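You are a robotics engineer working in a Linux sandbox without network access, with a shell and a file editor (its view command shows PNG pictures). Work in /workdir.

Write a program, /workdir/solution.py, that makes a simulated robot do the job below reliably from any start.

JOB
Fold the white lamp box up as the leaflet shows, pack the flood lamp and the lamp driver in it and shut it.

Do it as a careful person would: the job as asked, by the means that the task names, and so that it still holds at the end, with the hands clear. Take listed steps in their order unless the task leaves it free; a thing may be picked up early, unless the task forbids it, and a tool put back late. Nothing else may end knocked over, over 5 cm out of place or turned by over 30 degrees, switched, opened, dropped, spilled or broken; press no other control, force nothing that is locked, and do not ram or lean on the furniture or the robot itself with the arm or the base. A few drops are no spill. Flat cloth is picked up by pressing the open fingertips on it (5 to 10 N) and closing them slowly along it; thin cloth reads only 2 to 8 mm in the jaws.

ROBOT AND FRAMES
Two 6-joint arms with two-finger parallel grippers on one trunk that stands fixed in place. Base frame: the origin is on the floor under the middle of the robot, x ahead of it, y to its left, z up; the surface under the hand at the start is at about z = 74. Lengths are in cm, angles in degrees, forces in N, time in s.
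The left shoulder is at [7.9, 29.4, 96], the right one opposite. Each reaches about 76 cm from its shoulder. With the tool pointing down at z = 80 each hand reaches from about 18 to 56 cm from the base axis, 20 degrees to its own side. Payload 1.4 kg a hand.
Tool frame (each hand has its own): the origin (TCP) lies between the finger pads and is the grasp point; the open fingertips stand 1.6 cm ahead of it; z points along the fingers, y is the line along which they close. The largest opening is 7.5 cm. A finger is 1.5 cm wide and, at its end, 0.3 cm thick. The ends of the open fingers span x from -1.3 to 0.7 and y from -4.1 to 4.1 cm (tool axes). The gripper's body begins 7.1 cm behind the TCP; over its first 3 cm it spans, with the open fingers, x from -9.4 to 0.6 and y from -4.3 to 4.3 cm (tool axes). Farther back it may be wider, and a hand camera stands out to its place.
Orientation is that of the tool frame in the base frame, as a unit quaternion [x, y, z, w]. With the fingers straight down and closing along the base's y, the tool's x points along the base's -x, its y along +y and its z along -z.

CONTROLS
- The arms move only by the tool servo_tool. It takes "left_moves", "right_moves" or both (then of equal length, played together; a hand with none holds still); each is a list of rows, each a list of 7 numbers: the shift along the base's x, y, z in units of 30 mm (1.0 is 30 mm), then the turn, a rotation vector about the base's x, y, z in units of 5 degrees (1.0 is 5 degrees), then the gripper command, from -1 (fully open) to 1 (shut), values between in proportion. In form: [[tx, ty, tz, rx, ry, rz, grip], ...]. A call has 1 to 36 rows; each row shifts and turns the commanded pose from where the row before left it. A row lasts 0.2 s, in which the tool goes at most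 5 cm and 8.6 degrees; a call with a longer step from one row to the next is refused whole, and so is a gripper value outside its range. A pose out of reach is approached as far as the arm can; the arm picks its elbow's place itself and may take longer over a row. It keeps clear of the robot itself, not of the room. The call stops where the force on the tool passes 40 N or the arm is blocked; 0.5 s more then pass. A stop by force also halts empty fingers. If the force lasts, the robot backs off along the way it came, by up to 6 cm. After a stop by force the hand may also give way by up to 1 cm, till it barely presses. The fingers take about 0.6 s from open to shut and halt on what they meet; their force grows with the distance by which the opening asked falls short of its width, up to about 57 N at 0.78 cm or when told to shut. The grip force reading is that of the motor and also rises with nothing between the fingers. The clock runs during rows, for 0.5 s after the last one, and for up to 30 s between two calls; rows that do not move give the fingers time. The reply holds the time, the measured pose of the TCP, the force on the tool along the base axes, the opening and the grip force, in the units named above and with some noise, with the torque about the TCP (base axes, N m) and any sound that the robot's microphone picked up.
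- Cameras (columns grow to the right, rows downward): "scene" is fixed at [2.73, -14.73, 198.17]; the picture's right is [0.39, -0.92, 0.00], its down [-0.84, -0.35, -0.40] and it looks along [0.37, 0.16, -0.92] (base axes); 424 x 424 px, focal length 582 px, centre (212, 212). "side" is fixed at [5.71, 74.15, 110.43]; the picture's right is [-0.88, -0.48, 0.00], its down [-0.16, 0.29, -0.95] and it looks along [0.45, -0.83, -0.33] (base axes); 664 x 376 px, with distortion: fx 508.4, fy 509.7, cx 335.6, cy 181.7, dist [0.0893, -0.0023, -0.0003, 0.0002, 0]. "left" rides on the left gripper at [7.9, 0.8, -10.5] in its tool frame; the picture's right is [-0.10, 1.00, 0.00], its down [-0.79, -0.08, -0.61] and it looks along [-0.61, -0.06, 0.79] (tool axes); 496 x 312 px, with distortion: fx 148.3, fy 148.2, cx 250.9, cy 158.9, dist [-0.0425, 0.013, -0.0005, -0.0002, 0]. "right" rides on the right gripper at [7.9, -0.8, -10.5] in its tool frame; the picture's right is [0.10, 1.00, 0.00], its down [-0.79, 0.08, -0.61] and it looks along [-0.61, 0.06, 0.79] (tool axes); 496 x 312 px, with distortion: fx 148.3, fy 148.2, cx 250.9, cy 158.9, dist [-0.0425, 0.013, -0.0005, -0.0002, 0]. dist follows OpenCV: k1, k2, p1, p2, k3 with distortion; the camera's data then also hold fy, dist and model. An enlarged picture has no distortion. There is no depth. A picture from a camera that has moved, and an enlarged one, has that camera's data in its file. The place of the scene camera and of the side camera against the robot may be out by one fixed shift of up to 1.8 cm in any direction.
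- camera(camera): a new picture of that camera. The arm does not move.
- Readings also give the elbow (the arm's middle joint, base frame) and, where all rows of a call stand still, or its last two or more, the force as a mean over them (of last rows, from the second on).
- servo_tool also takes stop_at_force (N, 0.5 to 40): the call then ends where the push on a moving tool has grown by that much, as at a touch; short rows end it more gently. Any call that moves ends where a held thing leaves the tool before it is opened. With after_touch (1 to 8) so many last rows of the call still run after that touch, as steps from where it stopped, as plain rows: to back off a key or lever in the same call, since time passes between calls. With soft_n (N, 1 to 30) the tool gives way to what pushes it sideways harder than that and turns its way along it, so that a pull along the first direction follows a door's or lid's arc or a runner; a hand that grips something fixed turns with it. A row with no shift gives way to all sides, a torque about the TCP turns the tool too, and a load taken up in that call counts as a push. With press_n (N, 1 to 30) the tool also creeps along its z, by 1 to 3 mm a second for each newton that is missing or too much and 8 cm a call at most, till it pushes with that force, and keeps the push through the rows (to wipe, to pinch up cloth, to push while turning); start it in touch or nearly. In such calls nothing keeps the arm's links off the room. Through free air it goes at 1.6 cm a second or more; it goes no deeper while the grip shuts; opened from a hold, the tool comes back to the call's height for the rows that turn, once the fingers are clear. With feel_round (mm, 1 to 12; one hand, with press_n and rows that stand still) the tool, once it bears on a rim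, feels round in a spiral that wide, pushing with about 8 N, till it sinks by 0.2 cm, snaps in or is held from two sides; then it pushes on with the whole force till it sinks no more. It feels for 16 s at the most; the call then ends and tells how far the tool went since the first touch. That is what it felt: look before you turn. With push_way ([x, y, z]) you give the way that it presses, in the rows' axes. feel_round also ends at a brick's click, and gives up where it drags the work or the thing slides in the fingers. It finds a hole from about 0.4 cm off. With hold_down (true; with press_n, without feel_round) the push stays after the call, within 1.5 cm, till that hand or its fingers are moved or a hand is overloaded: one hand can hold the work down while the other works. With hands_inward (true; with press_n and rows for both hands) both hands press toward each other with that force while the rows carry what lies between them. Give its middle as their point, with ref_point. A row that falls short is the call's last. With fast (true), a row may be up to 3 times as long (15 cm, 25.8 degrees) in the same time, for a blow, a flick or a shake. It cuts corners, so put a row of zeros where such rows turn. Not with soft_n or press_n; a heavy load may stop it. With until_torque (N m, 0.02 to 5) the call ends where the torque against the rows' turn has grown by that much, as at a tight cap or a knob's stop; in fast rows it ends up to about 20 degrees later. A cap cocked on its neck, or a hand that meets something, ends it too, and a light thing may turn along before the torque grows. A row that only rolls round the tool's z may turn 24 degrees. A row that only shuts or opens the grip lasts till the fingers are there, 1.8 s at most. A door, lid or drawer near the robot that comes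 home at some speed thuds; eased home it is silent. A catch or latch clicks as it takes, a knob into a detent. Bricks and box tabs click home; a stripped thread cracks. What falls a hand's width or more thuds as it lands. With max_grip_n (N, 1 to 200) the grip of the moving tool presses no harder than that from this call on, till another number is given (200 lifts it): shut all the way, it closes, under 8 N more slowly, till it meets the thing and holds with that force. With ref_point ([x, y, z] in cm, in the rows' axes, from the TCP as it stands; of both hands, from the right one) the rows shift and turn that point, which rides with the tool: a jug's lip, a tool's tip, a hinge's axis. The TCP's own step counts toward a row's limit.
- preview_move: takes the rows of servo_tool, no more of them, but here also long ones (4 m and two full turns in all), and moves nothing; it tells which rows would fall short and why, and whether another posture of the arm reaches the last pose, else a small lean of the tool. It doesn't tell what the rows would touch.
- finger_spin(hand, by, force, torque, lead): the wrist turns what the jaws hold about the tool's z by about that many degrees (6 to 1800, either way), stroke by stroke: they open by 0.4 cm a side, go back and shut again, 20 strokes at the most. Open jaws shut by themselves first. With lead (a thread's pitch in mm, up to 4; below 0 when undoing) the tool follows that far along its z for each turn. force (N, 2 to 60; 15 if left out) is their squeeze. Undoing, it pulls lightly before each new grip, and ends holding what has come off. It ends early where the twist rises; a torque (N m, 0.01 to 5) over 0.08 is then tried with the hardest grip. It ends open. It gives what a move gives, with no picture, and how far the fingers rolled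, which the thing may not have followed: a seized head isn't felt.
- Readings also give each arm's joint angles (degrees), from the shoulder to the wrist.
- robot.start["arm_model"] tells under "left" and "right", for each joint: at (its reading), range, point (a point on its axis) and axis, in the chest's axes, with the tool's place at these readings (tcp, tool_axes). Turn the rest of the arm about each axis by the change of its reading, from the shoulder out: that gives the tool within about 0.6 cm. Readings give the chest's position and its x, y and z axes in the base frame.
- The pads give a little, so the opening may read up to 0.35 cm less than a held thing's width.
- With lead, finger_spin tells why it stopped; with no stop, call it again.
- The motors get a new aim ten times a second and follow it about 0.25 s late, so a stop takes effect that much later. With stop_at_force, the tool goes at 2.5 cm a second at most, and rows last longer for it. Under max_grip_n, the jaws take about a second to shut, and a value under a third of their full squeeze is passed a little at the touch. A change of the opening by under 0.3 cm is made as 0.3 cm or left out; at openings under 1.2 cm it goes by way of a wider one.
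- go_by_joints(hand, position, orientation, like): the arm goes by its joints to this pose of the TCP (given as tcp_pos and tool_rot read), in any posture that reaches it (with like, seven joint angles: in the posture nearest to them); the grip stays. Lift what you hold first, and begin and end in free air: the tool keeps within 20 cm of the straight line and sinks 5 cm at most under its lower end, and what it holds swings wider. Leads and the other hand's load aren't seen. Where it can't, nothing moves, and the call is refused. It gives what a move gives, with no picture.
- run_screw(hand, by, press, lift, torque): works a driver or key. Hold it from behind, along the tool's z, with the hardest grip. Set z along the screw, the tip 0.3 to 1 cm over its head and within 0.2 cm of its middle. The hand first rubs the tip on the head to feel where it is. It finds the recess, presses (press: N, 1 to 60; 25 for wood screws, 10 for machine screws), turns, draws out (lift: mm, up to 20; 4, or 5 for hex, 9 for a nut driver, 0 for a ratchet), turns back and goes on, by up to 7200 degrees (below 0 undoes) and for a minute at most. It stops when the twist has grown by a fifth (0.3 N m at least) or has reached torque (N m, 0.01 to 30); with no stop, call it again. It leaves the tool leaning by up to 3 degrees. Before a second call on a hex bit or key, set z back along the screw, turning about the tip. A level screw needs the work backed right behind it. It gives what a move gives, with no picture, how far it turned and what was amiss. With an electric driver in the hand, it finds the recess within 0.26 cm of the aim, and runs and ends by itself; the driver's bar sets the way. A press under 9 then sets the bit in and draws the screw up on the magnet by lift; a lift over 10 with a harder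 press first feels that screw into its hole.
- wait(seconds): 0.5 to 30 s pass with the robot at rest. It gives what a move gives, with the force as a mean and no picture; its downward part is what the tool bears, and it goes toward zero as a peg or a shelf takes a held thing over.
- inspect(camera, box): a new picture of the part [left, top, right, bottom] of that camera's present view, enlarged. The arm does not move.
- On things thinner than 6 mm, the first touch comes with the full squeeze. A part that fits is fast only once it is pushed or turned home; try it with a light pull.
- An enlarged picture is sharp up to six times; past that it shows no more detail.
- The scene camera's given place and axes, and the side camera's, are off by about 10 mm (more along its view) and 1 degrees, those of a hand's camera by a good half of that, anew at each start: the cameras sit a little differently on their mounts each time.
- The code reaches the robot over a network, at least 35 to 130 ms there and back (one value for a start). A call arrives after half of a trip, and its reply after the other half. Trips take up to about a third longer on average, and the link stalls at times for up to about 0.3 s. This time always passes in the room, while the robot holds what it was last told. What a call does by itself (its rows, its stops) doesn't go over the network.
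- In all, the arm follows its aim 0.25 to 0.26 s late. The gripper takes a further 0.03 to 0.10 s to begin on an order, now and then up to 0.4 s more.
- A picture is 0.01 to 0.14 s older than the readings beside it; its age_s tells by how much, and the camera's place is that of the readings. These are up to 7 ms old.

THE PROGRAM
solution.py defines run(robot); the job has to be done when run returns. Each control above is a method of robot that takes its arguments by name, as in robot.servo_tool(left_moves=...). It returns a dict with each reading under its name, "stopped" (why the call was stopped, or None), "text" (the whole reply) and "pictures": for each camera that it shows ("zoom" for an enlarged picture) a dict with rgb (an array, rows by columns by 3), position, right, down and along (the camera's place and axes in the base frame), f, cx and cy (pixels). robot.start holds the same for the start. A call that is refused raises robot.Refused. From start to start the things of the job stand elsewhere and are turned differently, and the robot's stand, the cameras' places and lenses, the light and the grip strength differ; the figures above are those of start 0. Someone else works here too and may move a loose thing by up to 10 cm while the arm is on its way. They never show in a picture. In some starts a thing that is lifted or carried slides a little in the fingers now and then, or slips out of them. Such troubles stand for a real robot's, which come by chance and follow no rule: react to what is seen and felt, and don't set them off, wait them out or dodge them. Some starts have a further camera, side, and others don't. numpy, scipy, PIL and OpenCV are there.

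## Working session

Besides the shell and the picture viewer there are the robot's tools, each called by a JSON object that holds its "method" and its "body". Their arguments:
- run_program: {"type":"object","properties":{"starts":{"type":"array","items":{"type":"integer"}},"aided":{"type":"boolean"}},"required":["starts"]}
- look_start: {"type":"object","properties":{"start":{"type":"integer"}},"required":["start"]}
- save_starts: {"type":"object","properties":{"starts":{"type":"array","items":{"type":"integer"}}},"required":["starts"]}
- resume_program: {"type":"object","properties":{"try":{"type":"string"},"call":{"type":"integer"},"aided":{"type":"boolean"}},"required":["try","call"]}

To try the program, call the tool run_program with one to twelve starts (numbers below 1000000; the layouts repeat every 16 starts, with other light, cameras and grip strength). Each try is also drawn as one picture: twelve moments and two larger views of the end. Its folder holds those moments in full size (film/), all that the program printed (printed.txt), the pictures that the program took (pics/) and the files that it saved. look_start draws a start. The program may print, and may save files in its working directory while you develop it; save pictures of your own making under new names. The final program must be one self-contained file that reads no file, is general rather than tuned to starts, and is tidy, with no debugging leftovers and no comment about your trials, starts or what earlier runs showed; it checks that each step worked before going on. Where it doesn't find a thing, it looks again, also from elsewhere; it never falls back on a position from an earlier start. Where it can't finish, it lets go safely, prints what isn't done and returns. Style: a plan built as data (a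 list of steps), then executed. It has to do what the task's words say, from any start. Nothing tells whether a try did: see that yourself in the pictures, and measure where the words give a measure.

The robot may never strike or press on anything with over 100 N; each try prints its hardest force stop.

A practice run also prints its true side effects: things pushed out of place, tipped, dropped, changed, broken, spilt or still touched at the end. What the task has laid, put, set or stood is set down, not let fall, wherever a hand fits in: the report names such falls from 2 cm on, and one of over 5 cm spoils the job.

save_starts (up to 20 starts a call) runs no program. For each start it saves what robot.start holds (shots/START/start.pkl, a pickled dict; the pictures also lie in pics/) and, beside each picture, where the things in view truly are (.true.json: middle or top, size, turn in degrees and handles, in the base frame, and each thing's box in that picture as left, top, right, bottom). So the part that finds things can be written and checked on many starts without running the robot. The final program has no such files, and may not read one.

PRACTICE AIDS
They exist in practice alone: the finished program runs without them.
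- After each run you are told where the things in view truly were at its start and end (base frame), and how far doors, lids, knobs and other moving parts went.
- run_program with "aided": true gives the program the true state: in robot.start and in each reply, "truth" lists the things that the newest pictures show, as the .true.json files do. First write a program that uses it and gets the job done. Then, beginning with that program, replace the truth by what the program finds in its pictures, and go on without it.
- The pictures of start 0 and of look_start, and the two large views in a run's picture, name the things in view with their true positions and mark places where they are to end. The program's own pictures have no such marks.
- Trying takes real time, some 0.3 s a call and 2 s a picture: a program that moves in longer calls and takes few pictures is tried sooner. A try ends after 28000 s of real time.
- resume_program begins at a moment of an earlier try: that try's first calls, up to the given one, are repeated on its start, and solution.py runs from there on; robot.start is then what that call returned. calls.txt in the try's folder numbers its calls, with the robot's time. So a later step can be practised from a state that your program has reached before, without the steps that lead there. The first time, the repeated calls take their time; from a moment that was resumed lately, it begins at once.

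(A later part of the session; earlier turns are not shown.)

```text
truly, parts that move: white lamp box right outer wall turns from 90 (shut) to 0 (open) degrees: -0 at the start, -0.1 to 90.5 on the way, 89.6 at the end; white lamp box right wall top turns from 90 (shut) to 0 (open) degrees: -0 at the start, -0 to 100.7 on the way, 93.1 at the end; white lamp box right inner wall turns from 90 (shut) to 0 (open) degrees: -0 at the start, -0 to 110.3 on the way, 86.2 at the end; white lamp box right back ear turns from 90 (shut) to 0 (open) degrees: 0 at the start, -32.7 to 150.5 on the way, 89.5 at the end; white lamp box right front ear turns from 90 (shut) to 0 (open) degrees: -0 at the start, -22.3 to 171.5 on the way, 89.5 at the end; white lamp box back wall turns from 90 (shut) to 0 (open) degrees: -0 at the start, -0 to 154.2 on the way, 91 at the end; white lamp box right lid wing turns from 90 (shut) to 0 (open) degrees: 0 at the start, 0 to 158 on the way, 89.1 at the end; white lamp box front wall turns from 90 (shut) to 0 (open) degrees: 0 at the start, 0 to 150.5 on the way, 89.4 at the end
The box is folded up, packed and shut.

start 271: the program ran to its end; ended at 659 s after 340 calls; force stops 1, the hardest at 40 N; side effects: none; picture: runs/084_start271/film.png
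truly, at the start (base frame, cm): white lamp box middle [36.9, -1.8, 74.1], turned -116.0 degrees; flood lamp middle [42.6, 28.4, 75.2], turned -130.0 degrees; white lamp box inside top [37.3, -1.9, 74.2], turned -116.0 degrees; lamp driver middle [55.9, -32.1, 74.9], turned -120.0 degrees; white lamp box left front ear middle [34.5, 11.3, 74.1], turned to -0.0 degrees (shut 90.0, open 0.0); white lamp box front wall middle [29.6, 1.9, 74.1], turned to 0.0 degrees (shut 90.0, open 0.0); white lamp box left outer wall middle [42.2, 8.7, 74.1], turned to -0.0 degrees (shut 90.0, open 0.0); white lamp box left wall top middle [43.6, 11.7, 74.1], turned to -0.0 degrees (shut 90.0, open 0.0); white lamp box left inner wall middle [45.1, 14.6, 74.1], turned to -0.0 degrees (shut 90.0, open 0.0); white lamp box left back ear middle [48.8, 4.1, 74.1], turned to 0.0 degrees (shut 90.0, open 0.0); white lamp box right front ear middle [25.0, -7.7, 74.1], turned to -0.0 degrees (shut 90.0, open 0.0); white lamp box back wall middle [44.3, -5.4, 74.1], turned to -0.0 degrees (shut 90.0, open 0.0); white lamp box right outer wall middle [31.7, -12.2, 74.1], turned to -0.0 degrees (shut 90.0, open 0.0); white lamp box right wall top middle [30.2, -15.2, 74.1], turned to -0.0 degrees (shut 90.0, open 0.0); white lamp box right back ear middle [39.4, -14.8, 74.1], turned to 0.0 degrees (shut 90.0, open 0.0); white lamp box left lid wing middle [56.1, 0.0, 74.1], turned to 0.0 degrees (shut 90.0, open 0.0)
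truly, at the end (base frame, cm): white lamp box middle [38.4, -0.6, 74.1], turned -91.0 degrees; flood lamp middle [38.4, 1.5, 75.4], turned 179.0 degrees; white lamp box inside top [38.8, -0.6, 74.2], turned -91.0 degrees; lamp driver middle [38.7, -4.7, 75.1], turned -180.0 degrees; white lamp box right wall top middle [38.3, -9.0, 80.3], turned to 91.8 degrees (shut 90.0, open 0.0); white lamp box left wall top middle [38.5, 7.7, 80.3], turned to 94.9 degrees (shut 90.0, open 0.0); white lamp box right front ear middle [35.4, -8.9, 77.1], turned to 89.5 degrees (shut 90.0, open 0.0); white lamp box right outer wall middle [38.3, -9.2, 77.2], turned to 89.6 degrees (shut 90.0, open 0.0); white lamp box left front ear middle [35.6, 7.8, 77.1], turned to 89.5 degrees (shut 90.0, open 0.0); white lamp box right lid wing middle [38.3, -8.4, 77.8], turned to 89.1 degrees (shut 90.0, open 0.0); white lamp box right inner wall middle [38.3, -8.7, 77.3], turned to 87.6 degrees (shut 90.0, open 0.0); white lamp box left outer wall middle [38.5, 8.0, 77.2], turned to 89.6 degrees (shut 90.0, open 0.0); white lamp box left lid wing middle [38.5, 7.1, 77.8], turned to 90.8 degrees (shut 90.0, open 0.0); white lamp box left inner wall middle [38.5, 7.5, 77.2], turned to 84.5 degrees (shut 90.0, open 0.0); white lamp box right back ear middle [41.1, -9.0, 77.0], turned to 89.5 degrees (shut 90.0, open 0.0); white lamp box left back ear middle [41.3, 7.7, 77.0], turned to 89.5 degrees (shut 90.0, open 0.0)
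truly, parts that move: white lamp box left front ear turns from 90 (shut) to 0 (open) degrees: -0 at the start, -27.5 to 168.4 on the way, 89.5 at the end; white lamp box front wall turns from 90 (shut) to 0 (open) degrees: 0 at the start, 0 to 153.2 on the way, 89.3 at the end; white lamp box left outer wall turns from 90 (shut) to 0 (open) degrees: -0 at the start, -0 to 90.5 on the way, 89.6 at the end; white lamp box left wall top turns from 90 (shut) to 0 (open) degrees: -0 at the start, -0.6 to 100.7 on the way, 94.9 at the end; white lamp box left inner wall turns from 90 (shut) to 0 (open) degrees: -0 at the start, -0.1 to 106.9 on the way, 84.5 at the end; white lamp box left back ear turns from 90 (shut) to 0 (open) degrees: 0 at the start, -30.6 to 172 on the way, 89.5 at the end; white lamp box right front ear turns from 90 (shut) to 0 (open) degrees: -0 at the start, -27.5 to 171.4 on the way, 89.5 at the end; white lamp box back wall turns from 90 (shut) to 0 (open) degrees: -0 at the start, -0 to 153.7 on the way, 91.1 at the end
The box is folded up, packed and shut.
```

```bash
cd /workdir; cat /tmp/ends.py; python /tmp/ends.py 084
```

```text
import cv2, numpy as np, glob, sys
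ims=[]
for d in sorted(glob.glob(f'/workdir/runs/{sys.argv[1]}_*')):
    pics=sorted(glob.glob(d+'/pics/*_right.png'))[-1], sorted(glob.glob(d+'/pics/*_left.png'))[-1]
    a=cv2.imread(pics[0])[90:230,290:470]; b=cv2.imread(pics[1])[90:230,26:206]
    im=np.hstack([b,a]); cv2.putText(im,d[-3:],(4,16),0,0.55,(0,255,255),1); ims.append(im)
while len(ims)%3: ims.append(ims[0]*0)
cv2.imwrite('/workdir/pics/m.png', cv2.resize(np.vstack([np.hstack(ims[i:i+3]) for i in range(0,len(ims),3)]),None,fx=1.6,fy=1.6))
```

View /workdir/pics/m.png

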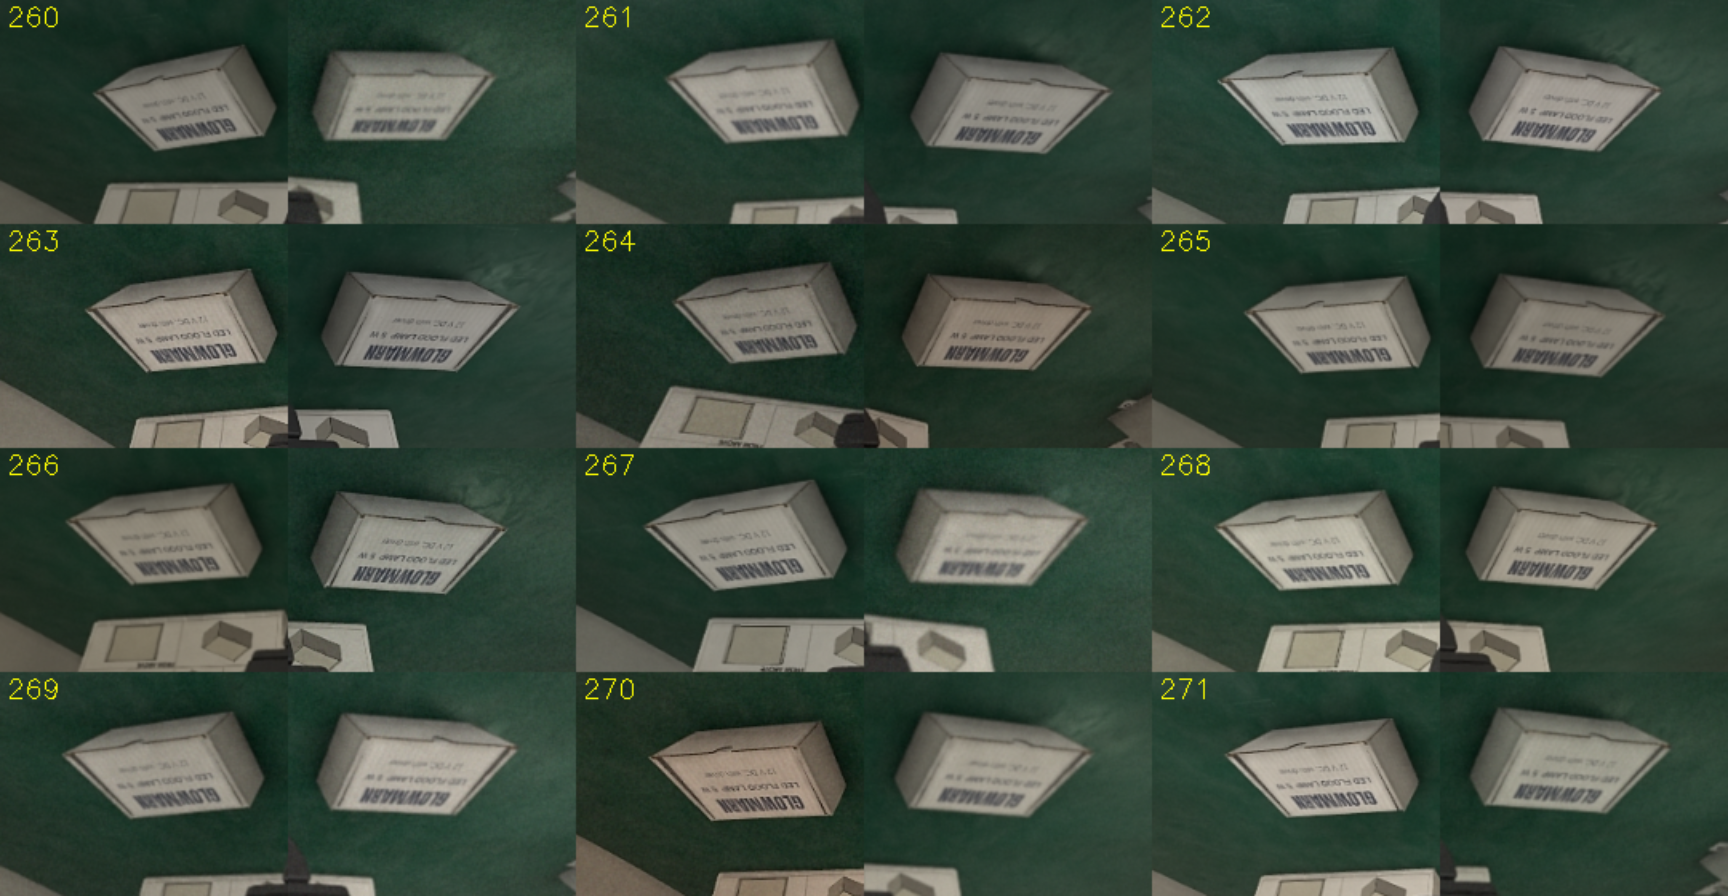

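View /workdir/runs/084_start260/film.png

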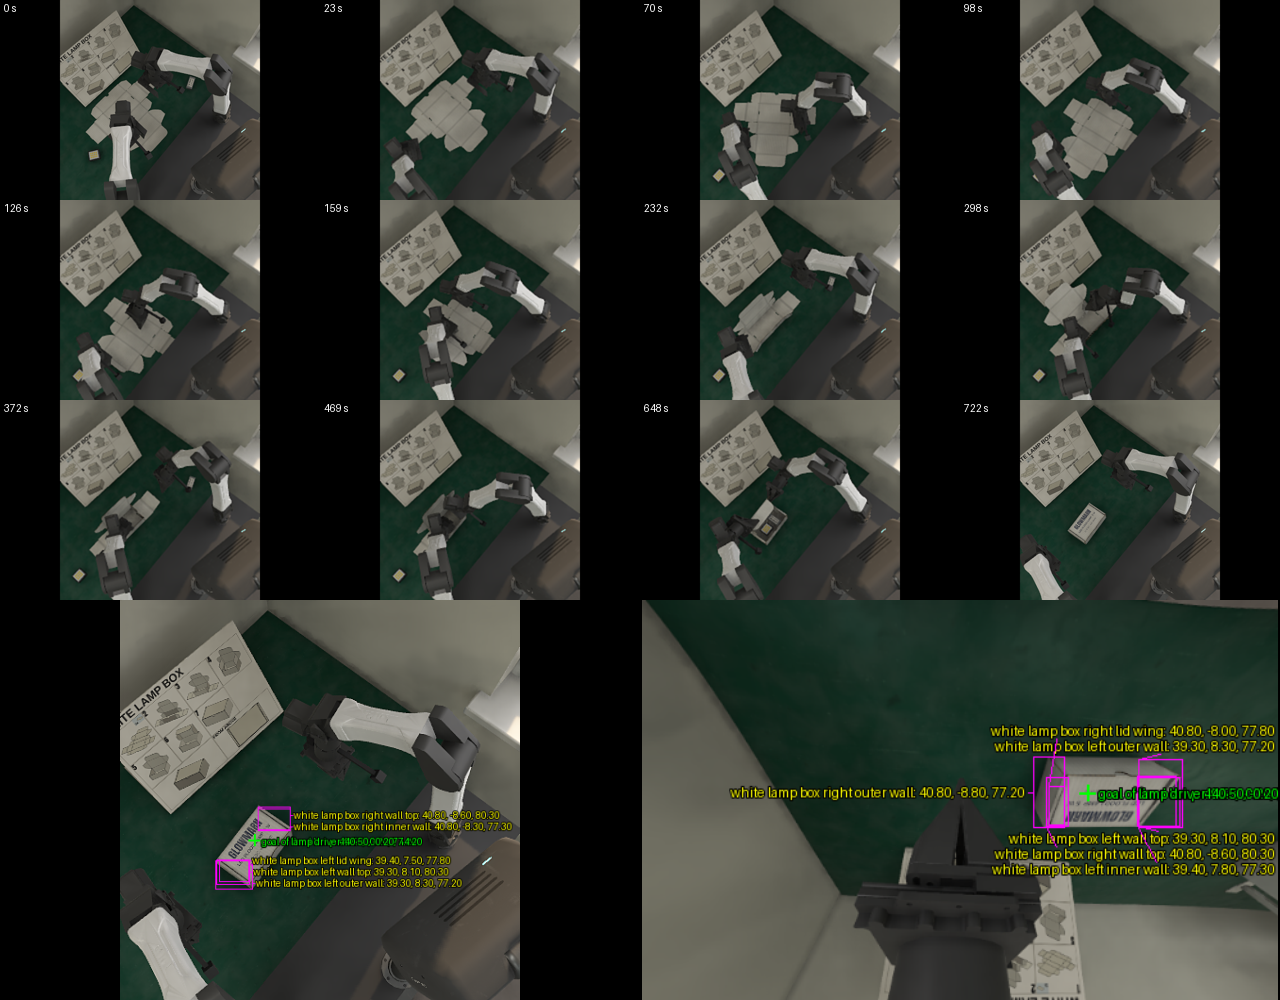

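```bash
cd /workdir; head -c 1500 runs/084_start260/calls.txt; echo; for d in runs/084_*; do echo "$d: $(grep -c . $d/calls.txt) calls; $(grep -i -o 'stop[a-z]*[^;]*' $d/calls.txt | sort | uniq -c | sort -rn | head -5 | tr '\n' '|' | cut -c1-300)"; done
```

```text
1 1.3 s servo_tool
2 1.5 s camera
3 1.6 s camera
4 4.0 s servo_tool
5 4.1 s camera
6 4.4 s camera
7 6.1 s servo_tool
8 6.2 s camera
9 6.3 s camera
10 8.4 s servo_tool
11 8.5 s camera
12 8.6 s camera
13 11.2 s servo_tool
14 11.3 s camera
15 11.5 s camera
16 13.5 s preview_move
17 13.6 s preview_move
18 13.7 s preview_move
19 13.8 s preview_move
20 17.3 s servo_tool
21 17.4 s camera
22 17.5 s inspect
23 17.7 s preview_move
24 18.7 s servo_tool
25 20.1 s servo_tool
26 23.1 s servo_tool
27 24.9 s servo_tool
28 25.7 s servo_tool
29 27.3 s servo_tool
30 29.7 s servo_tool
31 30.7 s servo_tool
32 30.8 s preview_move
33 33.9 s servo_tool
34 35.9 s servo_tool
35 40.2 s servo_tool
36 47.9 s servo_tool
37 50.3 s servo_tool
38 52.5 s servo_tool
39 52.6 s camera
40 52.7 s camera
41 56.9 s servo_tool
42 58.9 s servo_tool
43 63.4 s servo_tool
44 70.1 s servo_tool
45 72.5 s servo_tool
46 74.5 s servo_tool
47 74.6 s camera
48 74.7 s camera
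49 78.4 s servo_tool
50 80.4 s servo_tool
51 84.6 s servo_tool
52 89.2 s servo_tool
53 91.6 s servo_tool
54 93.0 s servo_tool
55 93.1 s camera
56 93.2 s camera
57 95.7 s servo_tool
58 97.7 s servo_tool
59 102.3 s servo_tool
60 104.5 s servo_tool
61 106.8 s servo_tool
62 108.2 s servo_tool
63 108.2 s camera
64 108.3 s camera
65 111.4 s servo_tool
66 112.6 s servo_tool
67 114.6 s servo_tool
68 114.7 s camera
69 114.8 s camera
70 117.1 s servo_tool
71 119.0 s servo_tool
72 123.5 s servo_tool
73 126.1 s servo_tool
74 127.7 s servo_tool
75 127.8 s camera
76 127.9
runs/084_start260: 343 calls; 
runs/084_start261: 301 calls; 
runs/084_start262: 292 calls; 
runs/084_start263: 329 calls; 
runs/084_start264: 346 calls; 
runs/084_start265: 296 calls; 
runs/084_start266: 303 calls; 
runs/084_start267: 339 calls; 
runs/084_start268: 321 calls; 
runs/084_start269: 314 calls; 
runs/084_start270: 319 calls; 
runs/084_start271: 340 calls; 
```

{"method": "run_program", "body": {"starts": [272,273,274,275,276,277,278,279,280,281,282,283]}}

```text
start 272: the program ran to its end; ended at 654 s after 337 calls; force stops 0; side effects: none; picture: runs/085_start272/film.png
truly, at the start (base frame, cm): white lamp box middle [44.1, 5.0, 74.1], turned -27.0 degrees; flood lamp middle [42.2, 34.8, 75.2], turned 115.0 degrees; white lamp box inside top [44.3, 5.4, 74.2], turned -27.0 degrees; lamp driver middle [49.5, -24.1, 74.9], turned 42.0 degrees; white lamp box left front ear middle [31.1, 2.6, 74.1], turned to -0.0 degrees (shut 90.0, open 0.0); white lamp box front wall middle [40.4, -2.3, 74.1], turned to 0.0 degrees (shut 90.0, open 0.0); white lamp box left wall top middle [30.7, 11.8, 74.1], turned to -0.0 degrees (shut 90.0, open 0.0); white lamp box left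 inner wall middle [27.8, 13.2, 74.1], turned to -0.0 degrees (shut 90.0, open 0.0); white lamp box left outer wall middle [33.7, 10.3, 74.1], turned to -0.0 degrees (shut 90.0, open 0.0); white lamp box left back ear middle [38.3, 16.9, 74.1], turned to 0.0 degrees (shut 90.0, open 0.0); white lamp box left lid wing middle [42.5, 24.2, 74.1], turned to 0.0 degrees (shut 90.0, open 0.0); white lamp box right front ear middle [50.0, -6.9, 74.1], turned to -0.0 degrees (shut 90.0, open 0.0); white lamp box back wall middle [47.8, 12.4, 74.1], turned to -0.0 degrees (shut 90.0, open 0.0); white lamp box lid middle [51.4, 19.6, 74.1], turned to -0.0 degrees (shut 90.0, open 0.0); white lamp box right outer wall middle [54.6, -0.2, 74.1], turned to -0.0 degrees (shut 90.0, open 0.0); white lamp box right wall top middle [57.5, -1.7, 74.1], turned to -0.0 degrees (shut 90.0, open 0.0)
truly, at the end (base frame, cm): white lamp box middle [39.2, 0.3, 74.1], turned -91.0 degrees; flood lamp middle [39.3, 2.8, 75.4], turned 179.0 degrees; white lamp box inside top [39.6, 0.3, 74.2], turned -91.0 degrees; lamp driver middle [39.0, -2.8, 75.1], turned 0.0 degrees; white lamp box left wall top middle [39.4, 8.7, 80.3], turned to 93.9 degrees (shut 90.0, open 0.0); white lamp box right wall top middle [39.1, -8.1, 80.3], turned to 92.7 degrees (shut 90.0, open 0.0); white lamp box left front ear middle [36.5, 8.7, 77.1], turned to 89.5 degrees (shut 90.0, open 0.0); white lamp box left outer wall middle [39.4, 8.9, 77.2], turned to 89.6 degrees (shut 90.0, open 0.0); white lamp box right front ear middle [36.1, -8.0, 77.1], turned to 89.4 degrees (shut 90.0, open 0.0); white lamp box left lid wing middle [39.4, 8.0, 77.8], turned to 89.5 degrees (shut 90.0, open 0.0); white lamp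 box left inner wall middle [39.4, 8.4, 77.2], turned to 85.4 degrees (shut 90.0, open 0.0); white lamp box right outer wall middle [39.1, -8.3, 77.2], turned to 89.6 degrees (shut 90.0, open 0.0); white lamp box right lid wing middle [39.1, -7.5, 77.8], turned to 90.2 degrees (shut 90.0, open 0.0); white lamp box right inner wall middle [39.1, -7.8, 77.3], turned to 86.7 degrees (shut 90.0, open 0.0); white lamp box left back ear middle [42.2, 8.6, 77.0], turned to 89.5 degrees (shut 90.0, open 0.0); white lamp box right back ear middle [41.9, -8.1, 77.0], turned to 89.5 degrees (shut 90.0, open 0.0)
truly, parts that move: white lamp box left front ear turns from 90 (shut) to 0 (open) degrees: -0 at the start, -30.9 to 172 on the way, 89.5 at the end; white lamp box front wall turns from 90 (shut) to 0 (open) degrees: 0 at the start, 0 to 154 on the way, 89.2 at the end; white lamp box left wall top turns from 90 (shut) to 0 (open) degrees: -0 at the start, -0.1 to 100.5 on the way, 93.9 at the end; white lamp box left inner wall turns from 90 (shut) to 0 (open) degrees: -0 at the start, -0 to 106.5 on the way, 85.4 at the end; white lamp box left outer wall turns from 90 (shut) to 0 (open) degrees: -0 at the start, -0 to 90.4 on the way, 89.6 at the end; white lamp box left back ear turns from 90 (shut) to 0 (open) degrees: 0 at the start, -27.6 to 158.7 on the way, 89.5 at the end; white lamp box left lid wing turns from 90 (shut) to 0 (open) degrees: 0 at the start, 0 to 163.4 on the way, 89.5 at the end; white lamp box right front ear turns from 90 (shut) to 0 (open) degrees: -0 at the start, -30.9 to 168.7 on the way, 89.4 at the end
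The box is folded up, packed and shut.

start 273: the program ran to its end; ended at 647 s after 314 calls; force stops 0; side effects: none; picture: runs/085_start273/film.png
truly, at the start (base frame, cm): white lamp box middle [42.6, -12.1, 74.1], turned -43.0 degrees; flood lamp middle [54.2, 28.6, 75.2], turned 172.0 degrees; white lamp box inside top [42.9, -11.8, 74.2], turned -43.0 degrees; lamp driver middle [55.0, -35.1, 74.9], turned -62.0 degrees; white lamp box left front ear middle [29.4, -10.7, 74.1], turned to -0.0 degrees (shut 90.0, open 0.0); white lamp box front wall middle [37.0, -18.1, 74.1], turned to 0.0 degrees (shut 90.0, open 0.0); white lamp box left outer wall middle [34.1, -4.1, 74.1], turned to -0.0 degrees (shut 90.0, open 0.0); white lamp box left wall top middle [31.7, -1.8, 74.1], turned to -0.0 degrees (shut 90.0, open 0.0); white lamp box left inner wall middle [29.4, 0.4, 74.1], turned to -0.0 degrees (shut 90.0, open 0.0); white lamp box right front ear middle [44.8, -25.2, 74.1], turned to -0.0 degrees (shut 90.0, open 0.0); white lamp box left back ear middle [40.5, 1.0, 74.1], turned to 0.0 degrees (shut 90.0, open 0.0); white lamp box back wall middle [48.3, -6.2, 74.1], turned to -0.0 degrees (shut 90.0, open 0.0); white lamp box right outer wall middle [51.1, -20.2, 74.1], turned to -0.0 degrees (shut 90.0, open 0.0); red lead middle [37.9, 66.9, 74.3]; white lamp box right wall top middle [53.6, -22.4, 74.1], turned to -0.0 degrees (shut 90.0, open 0.0); red plug middle [47.1, 64.7, 74.6], turned -90.0 degrees
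truly, at the end (base frame, cm): white lamp box middle [38.1, 1.3, 74.1], turned -93.0 degrees; flood lamp middle [37.6, 3.8, 75.4], turned 176.0 degrees; white lamp box inside top [38.5, 1.3, 74.2], turned -93.0 degrees; lamp driver middle [37.1, -2.0, 75.1], turned 0.0 degrees; white lamp box left wall top middle [38.6, 9.7, 80.3], turned to 88.0 degrees (shut 90.0, open 0.0); white lamp box left front ear middle [35.7, 9.8, 77.1], turned to 89.5 degrees (shut 90.0, open 0.0); white lamp box right wall top middle [37.7, -7.0, 80.3], turned to 94.2 degrees (shut 90.0, open 0.0); white lamp box left outer wall middle [38.6, 9.9, 77.2], turned to 89.6 degrees (shut 90.0, open 0.0); white lamp box left lid wing middle [38.5, 9.1, 77.8], turned to 89.1 degrees (shut 90.0, open 0.0); white lamp box left inner wall middle [38.5, 9.4, 77.3], turned to 91.3 degrees (shut 90.0, open 0.0); white lamp box right front ear middle [34.8, -6.9, 77.1], turned to 89.5 degrees (shut 90.0, open 0.0); white lamp box right outer wall middle [37.7, -7.3, 77.2], turned to 89.6 degrees (shut 90.0, open 0.0); white lamp box right lid wing middle [37.8, -6.4, 77.8], turned to 89.4 degrees (shut 90.0, open 0.0); white lamp box right inner wall middle [37.7, -6.8, 77.2], turned to 85.1 degrees (shut 90.0, open 0.0); white lamp box left back ear middle [41.4, 9.5, 77.0], turned to 89.5 degrees (shut 90.0, open 0.0); white lamp box lid middle [38.1, 1.3, 80.1], turned to 91.2 degrees (shut 90.0, open 0.0)
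truly, parts that move: white lamp box left front ear turns from 90 (shut) to 0 (open) degrees: -0 at the start, -38.1 to 172 on the way, 89.5 at the end; white lamp box front wall turns from 90 (shut) to 0 (open) degrees: 0 at the start, 0 to 155.7 on the way, 89.2 at the end; white lamp box left outer wall turns from 90 (shut) to 0 (open) degrees: -0 at the start, -0 to 90.4 on the way, 89.6 at the end; white lamp box left wall top turns from 90 (shut) to 0 (open) degrees: -0 at the start, -0.5 to 100.7 on the way, 88 at the end; white lamp box left inner wall turns from 90 (shut) to 0 (open) degrees: -0 at the start, -0 to 107 on the way, 91.3 at the end; white lamp box right front ear turns from 90 (shut) to 0 (open) degrees: -0 at the start, -38.1 to 172 on the way, 89.5 at the end; white lamp box left back ear turns from 90 (shut) to 0 (open) degrees: 0 at the start, -28.1 to 161.4 on the way, 89.5 at the end; white lamp box back wall turns from 90 (shut) to 0 (open) degrees: -0 at the start, -0 to 153.2 on the way, 91.2 at the end
The box is folded up, packed and shut.

start 274: the program ran to its end; ended at 622 s after 295 calls; force stops 0; side effects: none; picture: runs/085_start274/film.png
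truly, at the start (base frame, cm): white lamp box middle [36.3, -2.1, 74.1], turned -51.0 degrees; flood lamp middle [41.8, 35.8, 75.2], turned 142.0 degrees; white lamp box inside top [36.6, -1.8, 74.2], turned -51.0 degrees; lamp driver middle [49.4, -25.0, 74.9], turned -168.0 degrees; white lamp box front wall middle [30.0, -7.3, 74.1], turned to 0.0 degrees (shut 90.0, open 0.0); white lamp box right front ear middle [36.8, -15.4, 74.1], turned to -0.0 degrees (shut 90.0, open 0.0); white lamp box right outer wall middle [43.7, -11.1, 74.1], turned to -0.0 degrees (shut 90.0, open 0.0); white lamp box left front ear middle [23.4, 1.0, 74.1], turned to -0.0 degrees (shut 90.0, open 0.0); white lamp box left outer wall middle [28.9, 6.9, 74.1], turned to -0.0 degrees (shut 90.0, open 0.0); white lamp box left back ear middle [35.8, 11.2, 74.1], turned to 0.0 degrees (shut 90.0, open 0.0); white lamp box left wall top middle [26.8, 9.5, 74.1], turned to -0.0 degrees (shut 90.0, open 0.0); white lamp box right wall top middle [45.8, -13.7, 74.1], turned to -0.0 degrees (shut 90.0, open 0.0); white lamp box left inner wall middle [24.7, 12.0, 74.1], turned to -0.0 degrees (shut 90.0, open 0.0); white lamp box back wall middle [42.6, 3.1, 74.1], turned to -0.0 degrees (shut 90.0, open 0.0); white lamp box right inner wall middle [47.9, -16.2, 74.1], turned to -0.0 degrees (shut 90.0, open 0.0); white lamp box right back ear middle [49.2, -5.2, 74.1], turned to 0.0 degrees (shut 90.0, open 0.0)
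truly, at the end (base frame, cm): white lamp box middle [39.6, 0.6, 74.1], turned -91.0 degrees; flood lamp middle [39.6, 3.1, 75.4], turned 176.0 degrees; white lamp box inside top [40.0, 0.6, 74.2], turned -91.0 degrees; lamp driver middle [39.7, -3.2, 75.1], turned 179.0 degrees; white lamp box left wall top middle [39.8, 8.9, 80.3], turned to 90.2 degrees (shut 90.0, open 0.0); white lamp box right wall top middle [39.5, -7.8, 80.3], turned to 89.0 degrees (shut 90.0, open 0.0); white lamp box left front ear middle [36.9, 9.0, 77.1], turned to 89.4 degrees (shut 90.0, open 0.0); white lamp box left outer wall middle [39.8, 9.2, 77.2], turned to 89.6 degrees (shut 90.0, open 0.0); white lamp box left lid wing middle [39.8, 8.3, 77.8], turned to 89.3 degrees (shut 90.0, open 0.0); white lamp box right front ear middle [36.6, -7.7, 77.1], turned to 89.4 degrees (shut 90.0, open 0.0); white lamp box left inner wall middle [39.8, 8.7, 77.3], turned to 89.1 degrees (shut 90.0, open 0.0); white lamp box right outer wall middle [39.5, -8.0, 77.2], turned to 89.6 degrees (shut 90.0, open 0.0); white lamp box right lid wing middle [39.5, -7.2, 77.8], turned to 89.4 degrees (shut 90.0, open 0.0); white lamp box right inner wall middle [39.5, -7.5, 77.3], turned to 90.3 degrees (shut 90.0, open 0.0); white lamp box left back ear middle [42.6, 8.9, 77.0], turned to 89.5 degrees (shut 90.0, open 0.0); white lamp box right back ear middle [42.3, -7.8, 77.0], turned to 89.5 degrees (shut 90.0, open 0.0)
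truly, parts that move: white lamp box front wall turns from 90 (shut) to 0 (open) degrees: 0 at the start, 0 to 151.2 on the way, 89.2 at the end; white lamp box right front ear turns from 90 (shut) to 0 (open) degrees: -0 at the start, -24 to 172 on the way, 89.4 at the end; white lamp box right outer wall turns from 90 (shut) to 0 (open) degrees: -0 at the start, -0.1 to 90.5 on the way, 89.6 at the end; white lamp box left front ear turns from 90 (shut) to 0 (open) degrees: -0 at the start, -24 to 170.5 on the way, 89.4 at the end; white lamp box left outer wall turns from 90 (shut) to 0 (open) degrees: -0 at the start, -0 to 90.4 on the way, 89.6 at the end; white lamp box left back ear turns from 90 (shut) to 0 (open) degrees: 0 at the start, -29 to 163.4 on the way, 89.5 at the end; white lamp box left wall top turns from 90 (shut) to 0 (open) degrees: -0 at the start, -0.1 to 100.5 on the way, 90.2 at the end; white lamp box right wall top turns from 90 (shut) to 0 (open) degrees: -0 at the start, -0 to 100.4 on the way, 89 at the end
The box is folded up, packed and shut.

start 275: the program ran to its end; ended at 619 s after 299 calls; force stops 1, the hardest at 40 N; side effects: none; picture: runs/085_start275/film.png
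truly, at the start (base frame, cm): white lamp box middle [31.5, 3.3, 74.1], turned -66.0 degrees; flood lamp middle [40.8, 31.5, 75.2], turned 168.0 degrees; white lamp box inside top [31.8, 3.5, 74.2], turned -66.0 degrees; lamp driver middle [44.3, -39.6, 74.9], turned -80.0 degrees; white lamp box left outer wall middle [26.7, 14.0, 74.1], turned to -0.0 degrees (shut 90.0, open 0.0); white lamp box left back ear middle [34.4, 16.3, 74.1], turned to 0.0 degrees (shut 90.0, open 0.0); white lamp box left wall top middle [25.3, 17.0, 74.1], turned to -0.0 degrees (shut 90.0, open 0.0); white lamp box back wall middle [39.0, 6.7, 74.1], turned to -0.0 degrees (shut 90.0, open 0.0); white lamp box left front ear middle [19.8, 9.7, 74.1], turned to -0.0 degrees (shut 90.0, open 0.0); white lamp box left inner wall middle [24.0, 20.0, 74.1], turned to -0.0 degrees (shut 90.0, open 0.0); white lamp box front wall middle [24.0, 0.0, 74.1], turned to 0.0 degrees (shut 90.0, open 0.0); white lamp box right front ear middle [28.5, -9.6, 74.1], turned to -0.0 degrees (shut 90.0, open 0.0); white lamp box right wall top middle [37.6, -10.4, 74.1], turned to -0.0 degrees (shut 90.0, open 0.0); white lamp box right outer wall middle [36.3, -7.3, 74.1], turned to -0.0 degrees (shut 90.0, open 0.0); white lamp box left lid wing middle [42.2, 19.2, 74.1], turned to 0.0 degrees (shut 90.0, open 0.0); white lamp box right inner wall middle [39.0, -13.3, 74.1], turned to -0.0 degrees (shut 90.0, open 0.0)
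truly, at the end (base frame, cm): white lamp box middle [37.2, 0.2, 74.1], turned -91.0 degrees; flood lamp middle [36.7, 2.1, 75.4], turned 178.0 degrees; white lamp box inside top [37.6, 0.2, 74.2], turned -91.0 degrees; lamp driver middle [36.7, -3.9, 75.1], turned 0.0 degrees; white lamp box right wall top middle [37.1, -8.2, 80.3], turned to 91.6 degrees (shut 90.0, open 0.0); white lamp box left wall top middle [37.3, 8.6, 80.3], turned to 88.9 degrees (shut 90.0, open 0.0); white lamp box right front ear middle [34.2, -8.1, 77.1], turned to 89.5 degrees (shut 90.0, open 0.0); white lamp box left front ear middle [34.4, 8.6, 77.1], turned to 89.5 degrees (shut 90.0, open 0.0); white lamp box right outer wall middle [37.1, -8.4, 77.2], turned to 89.6 degrees (shut 90.0, open 0.0); white lamp box right lid wing middle [37.1, -7.6, 77.8], turned to 89.8 degrees (shut 90.0, open 0.0); white lamp box left outer wall middle [37.3, 8.8, 77.2], turned to 89.6 degrees (shut 90.0, open 0.0); white lamp box right inner wall middle [37.1, -7.9, 77.3], turned to 87.7 degrees (shut 90.0, open 0.0); white lamp box left lid wing middle [37.3, 7.9, 77.8], turned to 90.5 degrees (shut 90.0, open 0.0); white lamp box left inner wall middle [37.3, 8.3, 77.3], turned to 90.5 degrees (shut 90.0, open 0.0); white lamp box right back ear middle [39.9, -8.2, 77.0], turned to 89.5 degrees (shut 90.0, open 0.0); white lamp box left back ear middle [40.1, 8.5, 77.0], turned to 89.5 degrees (shut 90.0, open 0.0)
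truly, parts that move: white lamp box left outer wall turns from 90 (shut) to 0 (open) degrees: -0 at the start, -0 to 90.5 on the way, 89.6 at the end; white lamp box left back ear turns from 90 (shut) to 0 (open) degrees: 0 at the start, -32.5 to 170.5 on the way, 89.5 at the end; white lamp box left wall top turns from 90 (shut) to 0 (open) degrees: -0 at the start, -0.5 to 102.3 on the way, 88.9 at the end; white lamp box back wall turns from 90 (shut) to 0 (open) degrees: -0 at the start, -0 to 154.1 on the way, 91.2 at the end; white lamp box left front ear turns from 90 (shut) to 0 (open) degrees: -0 at the start, -22.5 to 167.9 on the way, 89.5 at the end; white lamp box left inner wall turns from 90 (shut) to 0 (open) degrees: -0 at the start, -0 to 107.7 on the way, 90.5 at the end; white lamp box front wall turns from 90 (shut) to 0 (open) degrees: 0 at the start, 0 to 150.7 on the way, 89.2 at the end; white lamp box right front ear turns from 90 (shut) to 0 (open) degrees: -0 at the start, -22.5 to 165.4 on the way, 89.5 at the end
The box is folded up, packed and shut.

start 276: the program ran to its end; ended at 631 s after 308 calls; force stops 0; side effects: none; picture: runs/085_start276/film.png
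truly, at the start (base frame, cm): white lamp box middle [48.8, -4.7, 74.1], turned 88.0 degrees; flood lamp middle [42.3, 21.8, 75.2], turned -126.0 degrees; white lamp box inside top [48.4, -4.7, 74.2], turned 88.0 degrees; lamp driver middle [29.7, -39.1, 74.9], turned -69.0 degrees; white lamp box left lid wing middle [32.0, -14.1, 74.1], turned to 0.0 degrees (shut 90.0, open 0.0); white lamp box left back ear middle [40.3, -15.0, 74.1], turned to 0.0 degrees (shut 90.0, open 0.0); white lamp box left wall top middle [48.2, -19.8, 74.1], turned to -0.0 degrees (shut 90.0, open 0.0); white lamp box left outer wall middle [48.3, -16.4, 74.1], turned to -0.0 degrees (shut 90.0, open 0.0); white lamp box left inner wall middle [48.0, -23.0, 74.1], turned to -0.0 degrees (shut 90.0, open 0.0); white lamp box lid middle [32.5, -4.1, 74.1], turned to -0.0 degrees (shut 90.0, open 0.0); white lamp box back wall middle [40.6, -4.4, 74.1], turned to -0.0 degrees (shut 90.0, open 0.0); white lamp box tuck flap middle [24.8, -3.7, 74.1], turned to -0.0 degrees (shut 90.0, open 0.0); white lamp box left front ear middle [56.4, -15.6, 74.1], turned to -0.0 degrees (shut 90.0, open 0.0); red lead middle [27.9, 56.9, 74.3]; red plug middle [37.2, 54.6, 74.6], turned -90.0 degrees; white lamp box right lid wing middle [32.9, 6.0, 74.1], turned to 0.0 degrees (shut 90.0, open 0.0)
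truly, at the end (base frame, cm): white lamp box middle [39.8, 0.8, 74.1], turned -90.0 degrees; flood lamp middle [38.9, 3.1, 75.4], turned -89.0 degrees; white lamp box inside top [40.2, 0.8, 74.2], turned -90.0 degrees; lamp driver middle [39.2, -2.7, 75.1], turned 0.0 degrees; white lamp box left wall top middle [39.7, 9.2, 80.3], turned to 91.2 degrees (shut 90.0, open 0.0); white lamp box right wall top middle [39.8, -7.5, 80.3], turned to 91.4 degrees (shut 90.0, open 0.0); white lamp box left front ear middle [36.8, 9.2, 77.1], turned to 89.4 degrees (shut 90.0, open 0.0); white lamp box left outer wall middle [39.7, 9.4, 77.2], turned to 89.6 degrees (shut 90.0, open 0.0); white lamp box left lid wing middle [39.7, 8.5, 77.8], turned to 91.6 degrees (shut 90.0, open 0.0); white lamp box left inner wall middle [39.7, 8.9, 77.3], turned to 88.1 degrees (shut 90.0, open 0.0); white lamp box right front ear middle [36.9, -7.5, 77.1], turned to 89.5 degrees (shut 90.0, open 0.0); white lamp box right outer wall middle [39.8, -7.8, 77.2], turned to 89.6 degrees (shut 90.0, open 0.0); white lamp box left back ear middle [42.5, 9.2, 77.0], turned to 89.5 degrees (shut 90.0, open 0.0); white lamp box right lid wing middle [39.8, -6.9, 77.8], turned to 89.1 degrees (shut 90.0, open 0.0); white lamp box right inner wall middle [39.8, -7.2, 77.3], turned to 87.9 degrees (shut 90.0, open 0.0); white lamp box right back ear middle [42.6, -7.5, 77.0], turned to 89.5 degrees (shut 90.0, open 0.0)
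truly, parts that move: white lamp box left lid wing turns from 90 (shut) to 0 (open) degrees: 0 at the start, 0 to 167.7 on the way, 91.6 at the end; white lamp box left back ear turns from 90 (shut) to 0 (open) degrees: 0 at the start, -20.8 to 155.7 on the way, 89.5 at the end; white lamp box left wall top turns from 90 (shut) to 0 (open) degrees: -0 at the start, -0.1 to 100.7 on the way, 91.2 at the end; white lamp box left outer wall turns from 90 (shut) to 0 (open) degrees: -0 at the start, -0 to 90.4 on the way, 89.6 at the end; white lamp box left inner wall turns from 90 (shut) to 0 (open) degrees: -0 at the start, -0 to 106.1 on the way, 88.1 at the end; white lamp box lid turns from 90 (shut) to 0 (open) degrees: -0 at the start, -1.6 to 91.2 on the way, 91.2 at the end; white lamp box back wall turns from 90 (shut) to 0 (open) degrees: -0 at the start, -0 to 149.7 on the way, 91.2 at the end; white lamp box tuck flap turns from 90 (shut) to 0 (open) degrees: -0 at the start, -0.6 to 121.7 on the way, 88.4 at the end
The box is folded up, packed and shut.

start 277: the program ran to its end; ended at 647 s after 317 calls; force stops 1, the hardest at 40 N; side effects: none; picture: runs/085_start277/film.png
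truly, at the start (base frame, cm): white lamp box middle [37.8, -17.8, 74.1], turned -47.0 degrees; flood lamp middle [41.4, 29.4, 75.2], turned 81.0 degrees; white lamp box inside top [38.1, -17.5, 74.2], turned -47.0 degrees; lamp driver middle [54.8, -50.3, 74.9], turned -106.0 degrees; white lamp box front wall middle [31.8, -23.4, 74.1], turned to 0.0 degrees (shut 90.0, open 0.0); white lamp box right front ear middle [39.1, -31.0, 74.1], turned to -0.0 degrees (shut 90.0, open 0.0); white lamp box left front ear middle [24.7, -15.5, 74.1], turned to -0.0 degrees (shut 90.0, open 0.0); white lamp box right outer wall middle [45.8, -26.4, 74.1], turned to -0.0 degrees (shut 90.0, open 0.0); white lamp box left outer wall middle [29.9, -9.2, 74.1], turned to -0.0 degrees (shut 90.0, open 0.0); white lamp box right wall top middle [48.0, -28.8, 74.1], turned to -0.0 degrees (shut 90.0, open 0.0); white lamp box left wall top middle [27.6, -6.8, 74.1], turned to -0.0 degrees (shut 90.0, open 0.0); white lamp box back wall middle [43.8, -12.2, 74.1], turned to -0.0 degrees (shut 90.0, open 0.0); white lamp box right inner wall middle [50.3, -31.2, 74.1], turned to -0.0 degrees (shut 90.0, open 0.0); white lamp box left inner wall middle [25.4, -4.4, 74.1], turned to -0.0 degrees (shut 90.0, open 0.0); white lamp box right back ear middle [50.9, -20.1, 74.1], turned to 0.0 degrees (shut 90.0, open 0.0); red lead middle [32.9, 56.9, 74.3]
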